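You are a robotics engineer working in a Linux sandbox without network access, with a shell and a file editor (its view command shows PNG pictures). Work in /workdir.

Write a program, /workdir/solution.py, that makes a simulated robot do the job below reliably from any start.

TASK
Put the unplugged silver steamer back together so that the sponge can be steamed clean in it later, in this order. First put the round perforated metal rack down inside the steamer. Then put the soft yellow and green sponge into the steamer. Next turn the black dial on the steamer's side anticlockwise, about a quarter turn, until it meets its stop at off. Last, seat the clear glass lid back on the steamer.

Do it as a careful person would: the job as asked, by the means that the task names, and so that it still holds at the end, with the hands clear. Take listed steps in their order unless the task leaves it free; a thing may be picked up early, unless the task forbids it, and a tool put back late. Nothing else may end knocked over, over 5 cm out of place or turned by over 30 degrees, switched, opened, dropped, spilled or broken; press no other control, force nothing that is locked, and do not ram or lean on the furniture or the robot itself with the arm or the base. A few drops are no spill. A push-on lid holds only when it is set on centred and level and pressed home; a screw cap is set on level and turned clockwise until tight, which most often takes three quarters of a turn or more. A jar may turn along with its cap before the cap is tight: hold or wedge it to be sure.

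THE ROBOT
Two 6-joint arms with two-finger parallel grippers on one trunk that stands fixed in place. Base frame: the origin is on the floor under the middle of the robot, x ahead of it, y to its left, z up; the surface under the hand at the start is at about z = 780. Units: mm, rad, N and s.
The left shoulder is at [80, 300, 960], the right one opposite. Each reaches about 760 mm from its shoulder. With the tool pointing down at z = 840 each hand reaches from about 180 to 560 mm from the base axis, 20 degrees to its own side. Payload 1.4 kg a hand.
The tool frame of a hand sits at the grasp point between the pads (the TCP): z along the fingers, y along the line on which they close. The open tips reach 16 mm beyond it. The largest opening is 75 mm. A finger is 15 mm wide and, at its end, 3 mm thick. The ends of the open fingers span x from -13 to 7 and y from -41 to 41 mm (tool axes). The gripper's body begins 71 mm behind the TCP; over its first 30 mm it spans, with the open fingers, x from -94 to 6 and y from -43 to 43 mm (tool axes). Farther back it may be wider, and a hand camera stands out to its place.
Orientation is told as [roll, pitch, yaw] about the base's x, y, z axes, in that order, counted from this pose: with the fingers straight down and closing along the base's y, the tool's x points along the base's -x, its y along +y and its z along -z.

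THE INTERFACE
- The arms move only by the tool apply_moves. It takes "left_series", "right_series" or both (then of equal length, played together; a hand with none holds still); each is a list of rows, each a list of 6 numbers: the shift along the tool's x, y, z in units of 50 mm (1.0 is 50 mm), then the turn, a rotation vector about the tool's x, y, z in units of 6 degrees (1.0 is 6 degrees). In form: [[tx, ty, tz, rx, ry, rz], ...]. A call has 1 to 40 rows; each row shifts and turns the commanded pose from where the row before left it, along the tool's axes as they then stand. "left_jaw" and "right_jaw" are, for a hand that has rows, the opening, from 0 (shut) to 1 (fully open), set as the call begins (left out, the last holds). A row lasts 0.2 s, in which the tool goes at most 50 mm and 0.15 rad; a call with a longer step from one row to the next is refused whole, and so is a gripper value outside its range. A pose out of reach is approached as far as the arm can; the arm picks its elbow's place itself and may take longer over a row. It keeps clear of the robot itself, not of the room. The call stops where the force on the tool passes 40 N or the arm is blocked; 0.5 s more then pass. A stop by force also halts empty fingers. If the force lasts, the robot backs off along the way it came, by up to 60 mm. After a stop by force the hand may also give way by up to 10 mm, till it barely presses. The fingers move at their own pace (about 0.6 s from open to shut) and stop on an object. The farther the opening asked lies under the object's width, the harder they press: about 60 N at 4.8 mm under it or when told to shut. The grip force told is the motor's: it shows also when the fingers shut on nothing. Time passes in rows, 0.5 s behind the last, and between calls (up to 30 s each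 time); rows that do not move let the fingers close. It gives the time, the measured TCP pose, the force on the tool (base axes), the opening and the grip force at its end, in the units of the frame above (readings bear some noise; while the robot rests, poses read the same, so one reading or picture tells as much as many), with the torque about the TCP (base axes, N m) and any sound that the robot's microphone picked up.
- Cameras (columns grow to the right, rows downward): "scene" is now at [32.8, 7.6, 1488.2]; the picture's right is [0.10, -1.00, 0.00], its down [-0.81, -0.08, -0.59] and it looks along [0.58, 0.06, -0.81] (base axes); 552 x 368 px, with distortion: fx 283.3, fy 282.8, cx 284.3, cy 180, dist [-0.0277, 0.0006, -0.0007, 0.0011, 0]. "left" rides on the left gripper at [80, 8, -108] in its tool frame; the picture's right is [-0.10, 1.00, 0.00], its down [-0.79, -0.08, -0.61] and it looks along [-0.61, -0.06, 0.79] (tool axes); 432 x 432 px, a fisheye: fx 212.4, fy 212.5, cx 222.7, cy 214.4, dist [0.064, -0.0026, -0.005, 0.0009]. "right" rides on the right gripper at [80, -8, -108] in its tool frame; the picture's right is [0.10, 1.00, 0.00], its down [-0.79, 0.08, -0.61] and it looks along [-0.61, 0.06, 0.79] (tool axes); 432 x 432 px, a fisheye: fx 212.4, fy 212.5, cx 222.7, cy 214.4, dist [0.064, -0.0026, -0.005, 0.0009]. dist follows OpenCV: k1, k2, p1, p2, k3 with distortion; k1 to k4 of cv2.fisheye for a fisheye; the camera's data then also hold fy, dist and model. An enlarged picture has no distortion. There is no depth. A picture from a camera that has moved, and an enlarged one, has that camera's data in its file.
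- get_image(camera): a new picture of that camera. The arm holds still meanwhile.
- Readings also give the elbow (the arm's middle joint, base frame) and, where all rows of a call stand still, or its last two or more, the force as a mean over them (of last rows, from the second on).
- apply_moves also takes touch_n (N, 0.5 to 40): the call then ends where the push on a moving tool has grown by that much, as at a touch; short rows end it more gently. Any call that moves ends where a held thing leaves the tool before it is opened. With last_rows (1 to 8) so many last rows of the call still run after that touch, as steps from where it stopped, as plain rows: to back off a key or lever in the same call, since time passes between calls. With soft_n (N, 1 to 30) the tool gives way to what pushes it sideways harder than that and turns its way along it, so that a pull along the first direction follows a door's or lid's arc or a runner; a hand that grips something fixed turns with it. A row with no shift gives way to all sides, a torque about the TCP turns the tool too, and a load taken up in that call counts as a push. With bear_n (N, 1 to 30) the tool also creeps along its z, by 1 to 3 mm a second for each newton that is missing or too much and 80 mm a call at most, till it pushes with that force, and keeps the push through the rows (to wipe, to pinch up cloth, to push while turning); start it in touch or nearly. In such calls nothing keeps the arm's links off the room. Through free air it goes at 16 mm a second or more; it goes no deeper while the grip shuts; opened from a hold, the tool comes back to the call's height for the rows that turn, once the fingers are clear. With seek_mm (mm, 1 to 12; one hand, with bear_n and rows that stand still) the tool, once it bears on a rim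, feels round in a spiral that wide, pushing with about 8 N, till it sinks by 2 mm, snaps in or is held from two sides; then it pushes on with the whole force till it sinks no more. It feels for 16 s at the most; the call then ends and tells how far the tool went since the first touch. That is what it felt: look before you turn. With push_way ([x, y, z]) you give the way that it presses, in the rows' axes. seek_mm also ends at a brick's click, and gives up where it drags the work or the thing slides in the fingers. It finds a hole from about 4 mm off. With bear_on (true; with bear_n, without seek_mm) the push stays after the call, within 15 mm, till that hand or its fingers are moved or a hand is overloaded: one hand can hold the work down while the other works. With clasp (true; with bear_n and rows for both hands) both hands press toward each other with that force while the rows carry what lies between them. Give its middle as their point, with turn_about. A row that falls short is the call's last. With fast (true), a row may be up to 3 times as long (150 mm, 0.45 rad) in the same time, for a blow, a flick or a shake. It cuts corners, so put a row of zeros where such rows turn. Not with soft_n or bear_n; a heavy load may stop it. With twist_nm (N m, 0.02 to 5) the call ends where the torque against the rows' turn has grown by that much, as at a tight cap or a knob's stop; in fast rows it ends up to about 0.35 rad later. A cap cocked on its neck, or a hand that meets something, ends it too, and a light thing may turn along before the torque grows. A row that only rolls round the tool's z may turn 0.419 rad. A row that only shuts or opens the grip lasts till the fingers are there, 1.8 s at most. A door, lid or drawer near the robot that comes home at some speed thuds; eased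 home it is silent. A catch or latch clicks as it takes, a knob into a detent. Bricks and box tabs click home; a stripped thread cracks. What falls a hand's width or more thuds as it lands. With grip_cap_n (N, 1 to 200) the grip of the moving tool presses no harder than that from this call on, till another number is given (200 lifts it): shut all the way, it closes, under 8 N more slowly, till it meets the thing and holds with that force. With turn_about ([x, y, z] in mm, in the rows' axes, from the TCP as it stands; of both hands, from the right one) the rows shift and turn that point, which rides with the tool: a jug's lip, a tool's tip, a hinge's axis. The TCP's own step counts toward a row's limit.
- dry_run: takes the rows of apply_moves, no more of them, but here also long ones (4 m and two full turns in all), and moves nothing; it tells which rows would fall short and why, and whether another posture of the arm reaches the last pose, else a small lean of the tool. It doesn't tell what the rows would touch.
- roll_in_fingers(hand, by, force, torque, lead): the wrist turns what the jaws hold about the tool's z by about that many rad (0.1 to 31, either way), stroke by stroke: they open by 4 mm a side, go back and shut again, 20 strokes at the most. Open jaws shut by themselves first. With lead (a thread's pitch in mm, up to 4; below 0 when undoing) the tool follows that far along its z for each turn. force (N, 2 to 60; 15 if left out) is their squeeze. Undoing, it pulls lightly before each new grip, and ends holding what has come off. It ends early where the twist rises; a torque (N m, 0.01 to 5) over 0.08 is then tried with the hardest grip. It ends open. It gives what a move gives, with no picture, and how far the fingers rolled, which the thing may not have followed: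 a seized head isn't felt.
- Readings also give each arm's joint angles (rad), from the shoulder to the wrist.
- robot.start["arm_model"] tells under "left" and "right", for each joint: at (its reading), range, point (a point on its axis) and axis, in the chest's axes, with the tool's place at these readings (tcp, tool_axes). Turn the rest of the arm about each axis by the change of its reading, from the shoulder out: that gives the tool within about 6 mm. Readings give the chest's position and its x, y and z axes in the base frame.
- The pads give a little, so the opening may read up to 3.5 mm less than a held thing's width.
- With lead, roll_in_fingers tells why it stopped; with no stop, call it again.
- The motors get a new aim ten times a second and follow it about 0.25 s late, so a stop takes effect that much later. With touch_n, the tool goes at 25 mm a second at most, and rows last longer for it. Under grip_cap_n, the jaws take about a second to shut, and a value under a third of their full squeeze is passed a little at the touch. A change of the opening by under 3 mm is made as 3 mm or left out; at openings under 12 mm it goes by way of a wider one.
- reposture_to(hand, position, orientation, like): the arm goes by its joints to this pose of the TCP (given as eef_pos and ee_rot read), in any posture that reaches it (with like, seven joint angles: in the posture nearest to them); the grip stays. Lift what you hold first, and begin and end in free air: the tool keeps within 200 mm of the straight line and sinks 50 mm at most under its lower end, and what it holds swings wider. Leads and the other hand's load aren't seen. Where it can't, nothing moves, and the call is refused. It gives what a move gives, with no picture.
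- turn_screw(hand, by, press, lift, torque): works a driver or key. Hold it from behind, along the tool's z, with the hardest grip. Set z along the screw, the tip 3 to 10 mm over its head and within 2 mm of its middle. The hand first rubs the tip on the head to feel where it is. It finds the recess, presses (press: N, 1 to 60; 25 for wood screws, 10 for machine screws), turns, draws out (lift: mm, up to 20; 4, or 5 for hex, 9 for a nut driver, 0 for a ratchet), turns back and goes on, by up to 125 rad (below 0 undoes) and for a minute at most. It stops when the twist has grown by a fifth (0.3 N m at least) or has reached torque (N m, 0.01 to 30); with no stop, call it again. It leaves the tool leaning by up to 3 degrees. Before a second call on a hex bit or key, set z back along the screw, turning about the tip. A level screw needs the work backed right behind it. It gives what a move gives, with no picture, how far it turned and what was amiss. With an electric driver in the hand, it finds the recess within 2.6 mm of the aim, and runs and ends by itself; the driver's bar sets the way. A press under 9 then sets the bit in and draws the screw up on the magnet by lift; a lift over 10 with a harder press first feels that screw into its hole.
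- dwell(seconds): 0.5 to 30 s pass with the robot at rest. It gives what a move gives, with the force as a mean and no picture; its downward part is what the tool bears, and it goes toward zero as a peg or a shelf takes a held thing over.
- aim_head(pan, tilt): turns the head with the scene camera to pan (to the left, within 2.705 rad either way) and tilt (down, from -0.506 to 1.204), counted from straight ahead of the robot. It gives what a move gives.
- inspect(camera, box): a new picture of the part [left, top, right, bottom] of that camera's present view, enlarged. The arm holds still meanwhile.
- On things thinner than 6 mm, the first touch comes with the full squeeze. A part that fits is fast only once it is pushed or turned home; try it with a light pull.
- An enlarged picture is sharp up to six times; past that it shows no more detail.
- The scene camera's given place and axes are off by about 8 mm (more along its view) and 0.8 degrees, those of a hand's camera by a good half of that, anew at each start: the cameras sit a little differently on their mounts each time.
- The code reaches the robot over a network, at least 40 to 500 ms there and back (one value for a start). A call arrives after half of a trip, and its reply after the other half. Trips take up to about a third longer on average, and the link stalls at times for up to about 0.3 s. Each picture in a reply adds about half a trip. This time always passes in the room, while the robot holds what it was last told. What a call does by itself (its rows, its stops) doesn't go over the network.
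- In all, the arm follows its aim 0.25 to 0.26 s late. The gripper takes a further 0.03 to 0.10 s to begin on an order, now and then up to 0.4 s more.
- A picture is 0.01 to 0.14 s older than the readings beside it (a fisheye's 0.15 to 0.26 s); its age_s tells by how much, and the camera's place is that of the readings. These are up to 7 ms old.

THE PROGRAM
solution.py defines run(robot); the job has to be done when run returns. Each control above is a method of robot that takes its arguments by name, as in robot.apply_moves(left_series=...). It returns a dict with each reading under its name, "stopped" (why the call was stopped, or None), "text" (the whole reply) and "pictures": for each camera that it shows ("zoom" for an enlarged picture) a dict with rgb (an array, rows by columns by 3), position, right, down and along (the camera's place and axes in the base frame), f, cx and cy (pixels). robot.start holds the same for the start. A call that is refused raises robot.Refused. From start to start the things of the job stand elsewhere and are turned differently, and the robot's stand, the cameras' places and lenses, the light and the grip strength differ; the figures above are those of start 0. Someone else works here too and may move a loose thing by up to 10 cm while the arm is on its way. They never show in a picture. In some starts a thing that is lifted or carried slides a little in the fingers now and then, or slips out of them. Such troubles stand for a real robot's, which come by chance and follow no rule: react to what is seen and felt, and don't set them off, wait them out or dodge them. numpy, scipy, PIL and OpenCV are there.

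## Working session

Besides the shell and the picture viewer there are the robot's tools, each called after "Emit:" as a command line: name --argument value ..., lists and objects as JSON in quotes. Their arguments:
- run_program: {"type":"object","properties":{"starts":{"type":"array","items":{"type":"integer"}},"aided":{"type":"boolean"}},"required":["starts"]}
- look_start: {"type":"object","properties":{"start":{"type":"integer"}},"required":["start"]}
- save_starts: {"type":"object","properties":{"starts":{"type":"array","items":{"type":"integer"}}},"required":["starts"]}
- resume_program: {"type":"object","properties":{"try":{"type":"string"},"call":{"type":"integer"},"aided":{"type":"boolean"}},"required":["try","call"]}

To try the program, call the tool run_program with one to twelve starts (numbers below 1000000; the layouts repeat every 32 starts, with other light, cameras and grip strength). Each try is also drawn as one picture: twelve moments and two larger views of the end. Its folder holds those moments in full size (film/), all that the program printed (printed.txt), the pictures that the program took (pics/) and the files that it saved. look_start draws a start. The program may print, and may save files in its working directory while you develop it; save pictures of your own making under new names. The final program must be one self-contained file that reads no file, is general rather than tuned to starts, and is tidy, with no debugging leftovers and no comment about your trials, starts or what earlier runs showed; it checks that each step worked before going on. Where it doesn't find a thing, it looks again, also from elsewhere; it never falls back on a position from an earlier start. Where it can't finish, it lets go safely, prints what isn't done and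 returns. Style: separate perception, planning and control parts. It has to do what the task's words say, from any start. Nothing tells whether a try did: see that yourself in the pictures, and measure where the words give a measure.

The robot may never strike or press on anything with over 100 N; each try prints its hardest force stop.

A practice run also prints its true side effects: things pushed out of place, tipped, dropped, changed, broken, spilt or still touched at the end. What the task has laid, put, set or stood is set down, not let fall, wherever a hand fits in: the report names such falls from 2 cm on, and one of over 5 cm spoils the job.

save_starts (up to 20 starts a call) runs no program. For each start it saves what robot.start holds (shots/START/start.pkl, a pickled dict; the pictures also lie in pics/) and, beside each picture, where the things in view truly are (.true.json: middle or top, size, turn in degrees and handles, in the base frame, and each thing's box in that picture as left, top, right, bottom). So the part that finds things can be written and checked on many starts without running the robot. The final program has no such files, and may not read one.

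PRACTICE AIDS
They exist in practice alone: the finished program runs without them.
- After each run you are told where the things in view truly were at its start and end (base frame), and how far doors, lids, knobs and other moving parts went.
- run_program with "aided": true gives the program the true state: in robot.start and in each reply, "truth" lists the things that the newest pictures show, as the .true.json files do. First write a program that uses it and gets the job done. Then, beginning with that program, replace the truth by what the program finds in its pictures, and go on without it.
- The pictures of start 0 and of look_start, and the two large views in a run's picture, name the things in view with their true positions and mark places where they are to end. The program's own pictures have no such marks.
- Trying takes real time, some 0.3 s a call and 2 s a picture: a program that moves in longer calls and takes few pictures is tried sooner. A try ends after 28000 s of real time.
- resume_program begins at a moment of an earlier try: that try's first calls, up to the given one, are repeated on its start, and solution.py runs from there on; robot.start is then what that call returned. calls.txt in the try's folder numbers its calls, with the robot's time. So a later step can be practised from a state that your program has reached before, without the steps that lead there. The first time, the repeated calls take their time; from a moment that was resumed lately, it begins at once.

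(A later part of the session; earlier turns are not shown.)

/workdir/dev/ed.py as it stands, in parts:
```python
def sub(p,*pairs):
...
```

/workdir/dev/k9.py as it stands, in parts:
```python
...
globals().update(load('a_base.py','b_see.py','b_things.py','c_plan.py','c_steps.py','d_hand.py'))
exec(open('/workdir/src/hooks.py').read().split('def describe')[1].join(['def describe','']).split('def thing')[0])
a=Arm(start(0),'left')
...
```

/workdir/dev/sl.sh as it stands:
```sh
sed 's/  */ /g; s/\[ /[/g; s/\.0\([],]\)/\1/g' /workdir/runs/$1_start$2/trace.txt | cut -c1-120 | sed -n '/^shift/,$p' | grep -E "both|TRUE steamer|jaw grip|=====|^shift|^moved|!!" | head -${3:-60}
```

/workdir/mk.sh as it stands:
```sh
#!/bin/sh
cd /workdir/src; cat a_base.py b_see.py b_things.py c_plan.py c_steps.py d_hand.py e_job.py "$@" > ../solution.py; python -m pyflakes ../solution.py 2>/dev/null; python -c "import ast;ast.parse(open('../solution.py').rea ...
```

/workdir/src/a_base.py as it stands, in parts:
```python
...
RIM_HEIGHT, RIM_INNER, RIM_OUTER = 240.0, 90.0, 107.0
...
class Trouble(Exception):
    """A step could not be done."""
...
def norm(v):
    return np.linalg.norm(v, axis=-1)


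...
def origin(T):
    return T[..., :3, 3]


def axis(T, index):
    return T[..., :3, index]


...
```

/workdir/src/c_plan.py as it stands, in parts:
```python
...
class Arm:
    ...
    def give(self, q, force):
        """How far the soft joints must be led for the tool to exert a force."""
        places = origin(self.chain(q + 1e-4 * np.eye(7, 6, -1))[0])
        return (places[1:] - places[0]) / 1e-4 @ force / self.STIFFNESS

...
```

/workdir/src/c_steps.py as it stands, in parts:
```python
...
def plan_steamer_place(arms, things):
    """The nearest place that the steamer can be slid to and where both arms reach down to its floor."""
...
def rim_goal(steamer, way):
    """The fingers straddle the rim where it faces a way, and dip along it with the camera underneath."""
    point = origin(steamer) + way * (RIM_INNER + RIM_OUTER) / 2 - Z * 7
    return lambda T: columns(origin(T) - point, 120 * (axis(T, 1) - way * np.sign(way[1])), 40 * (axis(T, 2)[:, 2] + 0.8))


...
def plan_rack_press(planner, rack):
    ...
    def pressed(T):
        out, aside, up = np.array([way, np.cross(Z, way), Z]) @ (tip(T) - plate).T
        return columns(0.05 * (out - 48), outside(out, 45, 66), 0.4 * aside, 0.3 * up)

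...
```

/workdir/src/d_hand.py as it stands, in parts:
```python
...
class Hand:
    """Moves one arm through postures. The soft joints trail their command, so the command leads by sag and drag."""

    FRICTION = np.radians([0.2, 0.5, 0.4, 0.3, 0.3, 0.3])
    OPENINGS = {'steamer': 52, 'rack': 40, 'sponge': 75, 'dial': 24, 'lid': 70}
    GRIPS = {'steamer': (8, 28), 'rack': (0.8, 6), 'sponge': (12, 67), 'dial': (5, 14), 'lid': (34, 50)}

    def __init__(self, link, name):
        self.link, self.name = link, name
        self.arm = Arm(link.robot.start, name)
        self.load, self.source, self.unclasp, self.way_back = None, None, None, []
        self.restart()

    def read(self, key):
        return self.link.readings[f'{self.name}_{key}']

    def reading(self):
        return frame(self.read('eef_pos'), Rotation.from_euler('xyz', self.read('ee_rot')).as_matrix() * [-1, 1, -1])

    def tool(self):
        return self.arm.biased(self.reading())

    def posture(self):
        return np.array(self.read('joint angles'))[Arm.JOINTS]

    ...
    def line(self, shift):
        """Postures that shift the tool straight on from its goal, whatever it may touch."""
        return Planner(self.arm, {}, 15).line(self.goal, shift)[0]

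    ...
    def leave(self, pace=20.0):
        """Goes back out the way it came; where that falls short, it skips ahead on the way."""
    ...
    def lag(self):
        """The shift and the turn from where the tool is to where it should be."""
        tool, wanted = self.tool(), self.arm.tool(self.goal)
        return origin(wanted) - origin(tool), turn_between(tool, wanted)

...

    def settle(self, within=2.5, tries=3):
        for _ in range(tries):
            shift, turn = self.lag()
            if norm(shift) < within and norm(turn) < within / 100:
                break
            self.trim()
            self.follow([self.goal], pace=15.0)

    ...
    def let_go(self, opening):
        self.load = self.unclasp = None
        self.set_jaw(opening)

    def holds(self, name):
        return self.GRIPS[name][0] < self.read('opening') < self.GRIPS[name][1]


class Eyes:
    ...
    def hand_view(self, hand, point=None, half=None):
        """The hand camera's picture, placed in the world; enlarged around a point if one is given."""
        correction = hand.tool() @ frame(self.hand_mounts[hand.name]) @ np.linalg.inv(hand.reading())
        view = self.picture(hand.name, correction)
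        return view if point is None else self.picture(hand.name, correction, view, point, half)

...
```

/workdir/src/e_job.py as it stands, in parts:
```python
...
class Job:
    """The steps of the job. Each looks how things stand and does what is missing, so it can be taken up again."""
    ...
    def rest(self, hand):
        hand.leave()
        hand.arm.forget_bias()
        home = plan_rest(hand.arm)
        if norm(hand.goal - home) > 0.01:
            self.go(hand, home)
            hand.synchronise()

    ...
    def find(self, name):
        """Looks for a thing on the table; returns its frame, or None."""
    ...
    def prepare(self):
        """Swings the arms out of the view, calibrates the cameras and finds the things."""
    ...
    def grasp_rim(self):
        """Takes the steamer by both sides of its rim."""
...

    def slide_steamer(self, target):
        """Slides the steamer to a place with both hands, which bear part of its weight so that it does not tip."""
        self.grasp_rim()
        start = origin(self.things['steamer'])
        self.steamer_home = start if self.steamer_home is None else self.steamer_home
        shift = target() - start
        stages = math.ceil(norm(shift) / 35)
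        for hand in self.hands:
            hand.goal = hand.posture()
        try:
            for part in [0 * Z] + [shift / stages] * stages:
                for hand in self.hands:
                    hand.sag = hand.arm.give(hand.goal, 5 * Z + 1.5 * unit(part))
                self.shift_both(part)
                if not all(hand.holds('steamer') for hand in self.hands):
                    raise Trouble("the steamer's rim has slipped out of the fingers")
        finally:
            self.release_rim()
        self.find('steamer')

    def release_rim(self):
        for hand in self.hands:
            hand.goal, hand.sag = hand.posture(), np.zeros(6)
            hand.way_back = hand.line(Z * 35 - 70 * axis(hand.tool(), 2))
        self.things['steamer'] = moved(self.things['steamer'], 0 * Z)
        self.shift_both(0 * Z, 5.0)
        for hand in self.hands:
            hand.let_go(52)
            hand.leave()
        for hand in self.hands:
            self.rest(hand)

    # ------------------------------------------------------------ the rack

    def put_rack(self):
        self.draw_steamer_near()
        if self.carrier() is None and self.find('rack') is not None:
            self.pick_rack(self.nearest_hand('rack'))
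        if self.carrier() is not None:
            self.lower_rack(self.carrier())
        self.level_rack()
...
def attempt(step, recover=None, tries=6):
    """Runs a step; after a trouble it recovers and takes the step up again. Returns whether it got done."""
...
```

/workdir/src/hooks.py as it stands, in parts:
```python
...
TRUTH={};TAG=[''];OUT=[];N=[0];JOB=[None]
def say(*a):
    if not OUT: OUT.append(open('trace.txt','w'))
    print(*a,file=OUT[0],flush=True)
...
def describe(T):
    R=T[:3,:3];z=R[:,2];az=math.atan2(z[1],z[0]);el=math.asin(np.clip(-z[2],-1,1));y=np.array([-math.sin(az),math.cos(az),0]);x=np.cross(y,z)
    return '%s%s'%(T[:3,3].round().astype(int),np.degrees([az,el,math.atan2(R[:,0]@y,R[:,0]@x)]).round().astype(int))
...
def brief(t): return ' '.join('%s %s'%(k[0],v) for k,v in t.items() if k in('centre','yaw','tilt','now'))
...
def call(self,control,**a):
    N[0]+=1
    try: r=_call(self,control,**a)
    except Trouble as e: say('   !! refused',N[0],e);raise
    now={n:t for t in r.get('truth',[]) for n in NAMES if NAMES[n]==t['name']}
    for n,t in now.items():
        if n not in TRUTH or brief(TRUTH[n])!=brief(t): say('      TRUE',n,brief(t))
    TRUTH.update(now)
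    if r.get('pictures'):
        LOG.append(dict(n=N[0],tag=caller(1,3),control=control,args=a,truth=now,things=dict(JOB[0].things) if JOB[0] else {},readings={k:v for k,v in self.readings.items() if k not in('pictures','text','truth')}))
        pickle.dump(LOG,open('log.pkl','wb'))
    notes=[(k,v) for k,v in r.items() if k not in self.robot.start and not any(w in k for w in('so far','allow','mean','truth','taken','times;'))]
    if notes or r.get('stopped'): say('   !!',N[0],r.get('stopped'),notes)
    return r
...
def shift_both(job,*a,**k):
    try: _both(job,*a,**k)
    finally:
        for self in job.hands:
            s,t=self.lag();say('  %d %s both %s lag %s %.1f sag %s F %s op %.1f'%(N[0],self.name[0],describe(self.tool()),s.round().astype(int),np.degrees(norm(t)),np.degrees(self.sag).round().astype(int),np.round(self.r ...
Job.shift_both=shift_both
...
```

View /workdir/start0/pics/000_scene.png

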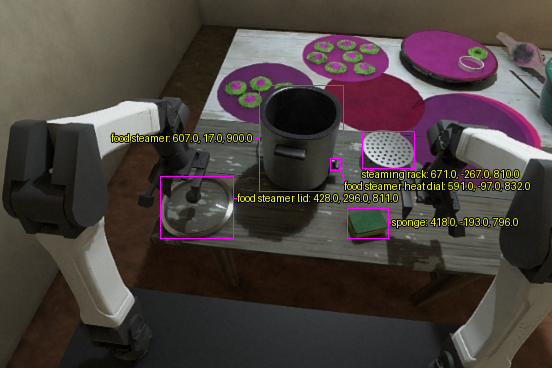

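```bash
cd /workdir/dev; cat > e8.py <<'E'
from ed import sub
sub('c_steps.py',("(RIM_INNER + RIM_OUTER) / 2 - Z * 7","(RIM_INNER + RIM_OUTER) / 2 - Z * 12"),
("0.4 * aside, 0.3 * up)","0.4 * aside, 0.3 * up,\n                       200 * np.maximum(axis(T, 2)[:, 2] + 0.55, 0))"))
sub('d_hand.py',("    def settle(self",'''    def bear(self, force, rise=0.0):
        """Leads the command so that the tool bears a weight and rises by so much, as far as the arm allows that lead."""
        spare = self.MOST_LEAD - norm(origin(self.aim - self.reading()))
        self.burden = force + min(rise, spare) / 10
        self.sag = self.arm.give(self.goal, Z * self.burden)

    def settle(self'''),
("    OPENINGS =","    MOST_LEAD = 72.0\n    OPENINGS ="))
sub('e_job.py',(("    def slide_steamer","    # ------------------------------------------------------------ the rack"),'''    def slide_steamer(self, target):
        """Carries the steamer to a place with both hands, just clear of the table."""
        self.grasp_rim()
        start = origin(self.things['steamer'])
        self.steamer_home = start if self.steamer_home is None else self.steamer_home
        shift = target() - start
        stages = math.ceil(norm(shift) / 30)
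        for hand in self.hands:
            hand.goal = hand.posture()
            hand.bear(4.0)
        try:
            for part in [Z * 16] + [shift / stages] * stages:
                self.shift_both(part)
                for _ in range(4):
                    if not all(hand.holds('steamer') for hand in self.hands):
                        raise Trouble("the steamer's rim has slipped out of the fingers")
                    before = [hand.burden for hand in self.hands]
                    for hand in self.hands:
                        hand.bear(hand.burden, hand.lag()[0][2])
                    if np.abs(np.subtract(before, [hand.burden for hand in self.hands])).max() < 0.5:
                        break
                    self.shift_both(0 * Z)
        finally:
            self.release_rim()
        self.find('steamer')

    def release_rim(self):
        for hand in self.hands:
            hand.sag = np.zeros(6)
        self.shift_both(-16 * Z, 5.0)
        for hand in self.hands:
            hand.goal = hand.posture()
            hand.way_back = hand.line(Z * 35 - 70 * axis(hand.tool(), 2))
        self.shift_both(0 * Z, 5.0)
        for hand in self.hands:
            hand.let_go(52)
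            hand.leave()
        for hand in self.hands:
            self.rest(hand)

'''))
sub('hooks.py',("say('  %d %s both %s lag %s %.1f sag %s F %s op %.1f'%(N[0],self.name[0],describe(self.tool()),s.round().astype(int),np.degrees(norm(t)),np.degrees(self.sag).round().astype(int),np.round(self.read('force')).astype(int),self.read('opening')))",
"say('  %d %s both %s lag %s %.0f V %.1f err %.0f Fz %.0f op %.1f'%(N[0],self.name[0],describe(self.tool()),s.round().astype(int),np.degrees(norm(t)),getattr(self,'burden',0),norm(origin(self.aim-self.reading())),self.read('force')[2],self.read('opening')))"),
("    TRUTH.update(now)\n","    TRUTH.update(now)\n    for t in r.get('truth',[]):\n        if 'plug' in t['name'] and TRUTH.get('plug')!=brief(t): TRUTH['plug']=brief(t);say('      PLUG',brief(t))\n"))
E
python e8.py; cd ..; cat > src/x4.py <<'E'
_gr=Job.grasp_rim
def gr(self):
    _gr(self)
    for h in self.hands: self.eyes.hand_view(h)
Job.grasp_rim=gr
def run(robot):
    job=JOB[0]=Job(robot);job.prepare();job.find('rack')
    S=job.find('steamer');say('shift',plan_steamer_place([h.arm for h in job.hands],job.things)-origin(S))
    attempt(job.draw_steamer_near,job.recover,3)
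    say('moved',origin(job.things['steamer']-S))
    attempt(job.return_steamer,job.recover,1)
    say('left',origin(job.things['steamer']-S))
E
sed -i 's/both|TRUE steamer/both|PLUG|TRUE steamer/' dev/sl.sh; ./mk.sh hooks.py x4.py
```

```text
(no output)
```

Emit:
run_program --starts '[30,0,2]' --aided true

```text
start 30: the program ran to its end; ended at 178 s after 91 calls; force stops 0; side effects: none; picture: runs/024_start30/film.png
truly, at the start (base frame, mm): steaming rack middle [694.0, -281.0, 810.0], turned 11.0 degrees; food steamer middle [653.0, 0.0, 900.0], turned -90.0 degrees; sponge middle [481.0, -225.0, 796.0]; food steamer heat dial middle [538.0, 0.0, 832.0], turned to 120.0 degrees (shut 210.0, open 0.0); food steamer lid middle [427.0, 286.0, 811.0], turned -173.0 degrees
truly, at the end (base frame, mm): steaming rack middle [694.0, -281.0, 810.0], turned 11.0 degrees; food steamer middle [634.0, -2.0, 900.0], turned -88.0 degrees; sponge middle [481.0, -225.0, 796.0]; food steamer heat dial middle [519.0, -7.0, 832.0], turned to 120.0 degrees (shut 210.0, open 0.0); food steamer lid middle [427.0, 286.0, 811.0], turned -173.0 degrees
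truly, parts that move: food steamer heat dial turns from 210 (shut) to 0 (open) degrees: 120 at the start, 120 to 120 on the way, 120 at the end

start 0: the program ran to its end; ended at 196 s after 86 calls; force stops 0; side effects: none; picture: runs/024_start0/film.png
truly, at the start (base frame, mm): steaming rack middle [671.0, -267.0, 810.0], turned -23.0 degrees; food steamer middle [607.0, 17.0, 900.0], turned -8.0 degrees; sponge middle [418.0, -193.0, 796.0]; food steamer heat dial middle [591.0, -97.0, 832.0], turned to 120.0 degrees (shut 210.0, open 0.0); food steamer lid middle [428.0, 296.0, 811.0], turned 19.0 degrees
truly, at the end (base frame, mm): steaming rack middle [671.0, -267.0, 810.0], turned -23.0 degrees; food steamer middle [571.0, 27.0, 900.0], turned 0.0 degrees; sponge middle [418.0, -193.0, 796.0]; food steamer heat dial middle [572.0, -89.0, 832.0], turned to 120.0 degrees (shut 210.0, open 0.0); food steamer lid middle [428.0, 296.0, 811.0], turned 19.0 degrees
truly, parts that move: food steamer heat dial turns from 210 (shut) to 0 (open) degrees: 120 at the start, 120 to 120 on the way, 120 at the end
return_steamer: a move fell short: stopped in row 6 (right hand): the held thing left the tool; the commanded pose is now the measured one

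start 2: the program ran to its end; ended at 183 s after 89 calls; force stops 0; side effects: none; picture: runs/024_start2/film.png
truly, at the start (base frame, mm): steaming rack middle [653.0, -278.0, 810.0], turned -110.0 degrees; food steamer middle [648.0, -15.0, 900.0], turned -86.0 degrees; sponge middle [390.0, -214.0, 796.0]; food steamer heat dial middle [533.0, -23.0, 832.0], turned to 120.0 degrees (shut 210.0, open 0.0); food steamer lid middle [419.0, 298.0, 811.0], turned 168.0 degrees
truly, at the end (base frame, mm): steaming rack middle [653.0, -278.0, 810.0], turned -110.0 degrees; food steamer middle [633.0, -12.0, 900.0], turned -85.0 degrees; sponge middle [390.0, -214.0, 796.0]; food steamer heat dial middle [519.0, -23.0, 832.0], turned to 120.0 degrees (shut 210.0, open 0.0); food steamer lid middle [419.0, 298.0, 811.0], turned 168.0 degrees
truly, parts that move: food steamer heat dial turns from 210 (shut) to 0 (open) degrees: 120 at the start, 120 to 120 on the way, 120 at the end
```

```bash
cd /workdir; ls; wc -l src/*; cat mk.sh; cat src/a_base.py src/b_see.py
```

```text
dev
mk.sh
pics
runs
shots
solution.py
src
src_015
src_017
start0
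  141 src/a_base.py
  156 src/b_see.py
  157 src/b_things.py
  235 src/c_plan.py
  205 src/c_steps.py
  266 src/d_hand.py
  561 src/e_job.py
   90 src/hooks.py
   32 src/x1.py
   16 src/x2.py
    4 src/x3.py
   12 src/x4.py
   10 src/x5.py
 1885 total
#!/bin/sh
cd /workdir/src; cat a_base.py b_see.py b_things.py c_plan.py c_steps.py d_hand.py e_job.py "$@" > ../solution.py; python -m pyflakes ../solution.py 2>/dev/null; python -c "import ast;ast.parse(open('../solution.py').read())"
"""Puts the steamer together: rack in, sponge in, dial to off, lid on.

Lengths are in mm, angles in rad. A frame is a 4 x 4 pose; most functions also take stacks of them.
The frames of the things:
  steamer  middle of the rim, x out through the dial, z up
  dial     middle of the face that bears the bar, z outward, x to the right and y up as one faces it
  rack     middle of the plate's top, x toward a leg, z up
  sponge   middle, x along its length, z through the green face
  lid      middle of the rim's underside, z through the knob
"""
import contextlib
import math

import cv2
import numpy as np
from scipy.spatial.transform import Rotation

rad = math.radians
X, Y, Z = np.eye(3)

TABLE_Z = 780.0
TRUNK_FRONT, TRUNK_TOP = 150.0, 900.0
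RIM_HEIGHT, RIM_INNER, RIM_OUTER = 240.0, 90.0, 107.0
POT_DEPTH = 185.0
DIAL = np.array([[0, 0, 1, 115.0], [1, 0, 0, 0], [0, 1, 0, -188.0], [0, 0, 0, 1]])
DIAL_OFF = math.pi / 2
RACK_RADIUS, RACK_HEIGHT = 80.0, 60.0
SPONGE_HALF = np.array([45.0, 30.0, 16.0])
LID_RADIUS, LID_SKIRT, KNOB_HEIGHT = 107.0, 6.5, 55.0
RESTING_Z = {'steamer': TABLE_Z + RIM_HEIGHT, 'rack': TABLE_Z + RACK_HEIGHT,
             'sponge': TABLE_Z + SPONGE_HALF[2], 'lid': TABLE_Z}
RADIUS = {'steamer': 135.0, 'rack': RACK_RADIUS, 'sponge': 55.0, 'lid': LID_RADIUS, 'dial': 20.0}
DEEP_REACH = 555.0


class Trouble(Exception):
    """A step could not be done."""


# ---------------------------------------------------------------- geometry

def norm(v):
    return np.linalg.norm(v, axis=-1)


def unit(v):
    return np.asarray(v, float) / (norm(v)[..., None] + 1e-12)


def heading(angle):
    return np.stack([np.cos(angle), np.sin(angle), np.zeros_like(angle, float)], -1)


def azimuth(v):
    return np.arctan2(v[..., 1], v[..., 0])


def wrap(angle, period=2 * math.pi):
    return (angle + period / 2) % period - period / 2


def rotation(vector):
    return Rotation.from_rotvec(np.array(vector, float)).as_matrix()


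def frame(position=(0, 0, 0), axes=np.eye(3)):
    T = np.zeros(np.broadcast_shapes(np.shape(position)[:-1], np.shape(axes)[:-2]) + (4, 4))
    T[..., :3, :3], T[..., :3, 3], T[..., 3, 3] = axes, position, 1
    return T


def origin(T):
    return T[..., :3, 3]


def axis(T, index):
    return T[..., :3, index]


def tilt(T):
    return np.arccos(np.clip(T[..., 2, 2], -1, 1))


def place(T, points):
    return points @ np.swapaxes(T[..., :3, :3], -1, -2) + T[..., None, :3, 3]


def apart(A, B):
    """The level distance between two frames."""
    return norm(origin(A - B)[..., :2])


def moved(T, shift=(0, 0, 0), turn=(0, 0, 0)):
    """The frame shifted, and turned about its own origin, both in base axes."""
    return frame(origin(T) + shift, rotation(turn) @ T[..., :3, :3])


def turn_between(A, B):
    return Rotation.from_matrix(B[..., :3, :3] @ np.swapaxes(A[..., :3, :3], -1, -2)).as_rotvec()


def spin(angle):
    return frame(axes=rotation(np.multiply.outer(angle, Z)))


def turns_about_z(period, count):
    return spin(period * (np.arange(count) - count // 2) / count)


def tool_axes(bearing, dip, roll=0.0):
    """Fingers along a bearing, dipping below level; at roll 0 the hand camera hangs underneath."""
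    z = heading(bearing) * math.cos(dip) - Z * math.sin(dip)
    y = heading(bearing + math.pi / 2)
    return np.c_[np.cross(y, z), y, z] @ rotation(Z * roll)


def columns(*parts):
    return np.column_stack(parts)


def outside(value, low, high):
    return value - np.clip(value, low, high)


def search(score, start, spread, rounds=12, count=200):
    """Climbs a batched score by the cross-entropy method; returns the best parameters and their score."""
    random = np.random.default_rng(0)
    mean, scale = np.array(start, float), np.array(spread, float)
    best, shape = mean, np.eye(len(mean))
    for _ in range(rounds):
        steps = random.standard_normal((count, len(mean))) @ np.linalg.cholesky(shape).T
        trials = np.vstack([best, mean, mean + steps * scale])
        values = score(trials)
        order = np.argsort(-values)
        best, value = trials[order[0]], values[order[0]]
        elite = trials[order[:count // 8]]
        offsets = (elite - mean) / np.maximum(scale, 1e-9)
        shape = 0.3 * shape + 0.7 * offsets.T @ offsets / len(elite) + 1e-9 * np.eye(len(mean))
        mean = elite.mean(0)
    return best, float(value)


# ---------------------------------------------------------------- perception

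class View:
    """A picture with its camera, and maps of its edges."""

    def __init__(self, picture, correction=np.eye(4)):
        self.data = picture
        self.camera = correction @ frame(picture['position'], np.c_[picture['right'], picture['down'], picture['along']])
        self.colour = np.asarray(picture['rgb'], np.float32) / 255
        self.brightness = self.colour.mean(2)
        red, green, blue = np.moveaxis(cv2.GaussianBlur(self.colour, (0, 0), 1.0), 2, 0)
        total = red + green + blue + 0.03
        self.spongy = np.clip(np.minimum(green - blue, 2 * green - 1.3 * red) / total, 0, 0.2) * 5
        self.pale = np.minimum(np.minimum(red, green), blue) ** 0.5
        self.edges, self.fields = self.find_edges(), {}

    def project(self, points):
        x, y, z = np.moveaxis((points - origin(self.camera)) @ self.camera[:3, :3], -1, 0)
        lens, k = self.data.get('model'), self.data.get('dist')
        if lens == 'fisheye':
            r = np.hypot(x, y) + 1e-9
            angle = np.minimum(np.arctan2(r, z), 1.6)
            scale = angle * np.polyval([*k[::-1], 1], angle ** 2) / r
            x, y = x * scale, y * scale
        else:
            x, y = x / np.maximum(z, 1), y / np.maximum(z, 1)
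            if k is not None:
                r2 = np.minimum(x * x + y * y, 4)
                scale = np.polyval([k[4], k[1], k[0], 1], r2) + 2 * (k[2] * y + k[3] * x)
                x, y = x * scale + k[3] * r2, y * scale + k[2] * r2
        f = self.data['f']
        return np.stack([self.data['cx'] + f * x, self.data['cy'] + self.data.get('fy', f) * y], -1).astype(np.float32)

    def sample(self, image, points):
        pixels = self.project(points)
        return cv2.remap(image, pixels[..., 0], pixels[..., 1], cv2.INTER_LINEAR)

    def contrast(self, image, frames, inside, around):
        """For each frame: how much higher an image reads at some of its points than at others."""
        return self.sample(image, place(frames, inside)).mean(-1) - self.sample(image, place(frames, around)).mean(-1)

    def pixels_per_mm(self, point):
        return self.data['f'] / norm(point - origin(self.camera))

    def find_edges(self):
        """Thin edges, each as the doubled angle of its normal, weighted by how far it stands out of the grain."""
        image = cv2.GaussianBlur(np.sqrt(self.colour + 0.01), (0, 0), 0.9)
        gx, gy = cv2.Sobel(image, -1, 1, 0) / 8, cv2.Sobel(image, -1, 0, 1) / 8
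        doubled = ((gx + 1j * gy) ** 2).mean(2)
        strength = np.sqrt(np.abs(doubled))
        gradient = np.sqrt(doubled) * 3e4
        thin = cv2.Canny(gradient.real.astype(np.int16), gradient.imag.astype(np.int16), 1, 1, L2gradient=True) > 0
        grain = 3 * np.median(strength[self.brightness > 0.02]) + 0.002
        doubled *= thin / (strength ** 2 + grain ** 2)
        return np.dstack([doubled.real, doubled.imag]).astype(np.float32)

    def on_edges(self, pixels, normals, blur):
        """About 1 where the picture has an edge through a pixel and square to its normal, about 0 elsewhere."""
        if blur not in self.fields:
            near, around = (cv2.GaussianBlur(self.edges, (0, 0), width) for width in (blur, 3 * blur + 3))
            self.fields[blur] = (near - around) * (3.4 * blur)
        field = cv2.remap(self.fields[blur], pixels[..., 0], pixels[..., 1], cv2.INTER_LINEAR)
        x, y = np.moveaxis(normals, -1, 0)
        return np.clip(field[..., 0] * (x * x - y * y) + field[..., 1] * 2 * x * y, -0.3, 1)

    def trace(self, frames, outline):
        """For each frame and each stroke of an outline: its pixel, its normal in the picture, whether it shows."""
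        start, end = (self.project(place(frames, outline[:, i])) for i in (0, 1))
        eye = ((origin(self.camera) - origin(frames))[:, None] @ frames[:, :3, :3])[:, 0]
        shows = eye @ outline[:, 2].T >= (outline[:, 0] * outline[:, 2]).sum(1)
        return start, (unit(end - start)[..., ::-1] * [1, -1]).astype(np.float32), shows

    def support(self, frames, outline, blur):
        """For each frame: the share of the outline's visible strokes that lie on edges."""
        pixels, normals, shows = self.trace(frames, outline)
        return (self.on_edges(pixels, normals, blur) * shows).sum(-1) / np.maximum(shows.sum(-1), 1)


def strokes(points, directions):
    """An outline: short strokes along the edges of a thing, each as its two ends and the side it is seen from."""
    return np.stack([points, points + 0.5 * unit(directions), 0 * points], 1)


def seen_from(side, outline):
    return np.stack(np.broadcast_arrays(outline[:, 0], outline[:, 1], side), 1)


def seen_from_inside(outline):
    return seen_from(-unit(outline[:, 0] * [1, 1, 0]), outline)


def ring(radius, height=0.0, count=72, centre=(0, 0, 0), phase=0.0, bulge=0.0):
    """A ring about z; it may bulge toward four corners, as the rims of the steamer and of its lid do."""
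    def at(angles):
        return heading(angles) * (radius - bulge * np.cos(4 * angles))[:, None] + Z * height + centre
    angles = np.arange(count) * 2 * math.pi / count + phase
    return strokes(at(angles), at(angles + 0.01) - at(angles - 0.01))


def segment(a, b, count=8):
    return strokes(np.linspace(a, b, count), np.subtract(b, a))


def rectangle(half_x, half_y, centre, rounding=0.0, count=8):
    x, y = X * half_x, Y * half_y
    sides = [(y * side, x - X * rounding) for side in (-1, 1)] + [(x * side, y - Y * rounding) for side in (-1, 1)]
    return np.vstack([segment(centre + middle - half, centre + middle + half, count) for middle, half in sides])


def disc(radius, height=0.0, count=40):
    """Points spread evenly over a disc."""
    index = np.arange(count)
    return heading(index * 2.4) * radius * np.sqrt((index[:, None] + 0.5) / count) + Z * height


def peaks(view, frames, scores, spacing, count):
    """The best frames that lie at least so many pixels from each other."""
    pixels, scores, best = view.project(origin(frames)), scores.copy(), []
    for _ in range(count):
        index = np.argmax(scores)
        best.append(frames[index])
        scores[norm(pixels - pixels[index]) < spacing] = -np.inf
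    return best


def fit(view, outline, guess, reach, depth, turn, cue=None, blurs=(4.0, 2.8, 2.0, 1.3), count=500):
    """Draws an outline onto the picture's edges from many starts at once; returns the best frame and its support.

    The starts lie around the guess: within reach across the line of sight, depth along it, turn about its own axes.
    """
    sight = unit(origin(guess) - origin(view.camera))
    across = unit(np.cross(sight, axis(view.camera, 1)))
    shifts = np.array([across * reach, np.cross(sight, across) * reach, sight * depth])

    def frames(x):
        return moved(guess, x[..., :3] @ shifts, (x[..., 3:] * turn) @ guess[:3, :3].T)

    points = place(guess, outline[:, 0])[:, None]
    lens = view.project(points + np.eye(3)) - view.project(points)
    x = np.random.default_rng(0).uniform(-1, 1, (count, 6))
    for blur in blurs:
        for _ in range(4):
            T = frames(x)
            pixels, normals, shows = view.trace(T, outline)
            behind, ahead = (np.maximum(view.on_edges(pixels + side * blur * normals, normals, blur), 0) * shows
                             for side in (-0.5, 0.5))
            way = normals[..., :1] * lens[..., 0] + normals[..., 1:] * lens[..., 1]
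            lever = place(T, outline[:, 0]) - origin(T)[:, None]
            J = np.dstack([way @ shifts.T, np.cross(lever, way) @ guess[:3, :3] * turn])
            stiffness = (J.transpose(0, 2, 1) * (ahead + behind)[:, None] / 2) @ J + 6 * np.eye(6)
            pull = (blur * (ahead - behind)[:, None] @ J)[:, 0] - 3 * x
            x = np.clip(x + np.linalg.solve(stiffness, pull[..., None])[..., 0], -2, 2)
        scores = view.support(frames(x), outline, blur) - 0.004 * norm(x) ** 2
        x = x[np.argsort(-scores if cue is None else -scores - cue(view, frames(x)))[:len(x) // 3 + 4]]
    return frames(x[0]), float(view.support(frames(x[:1]), outline, blurs[-1])[0])
```

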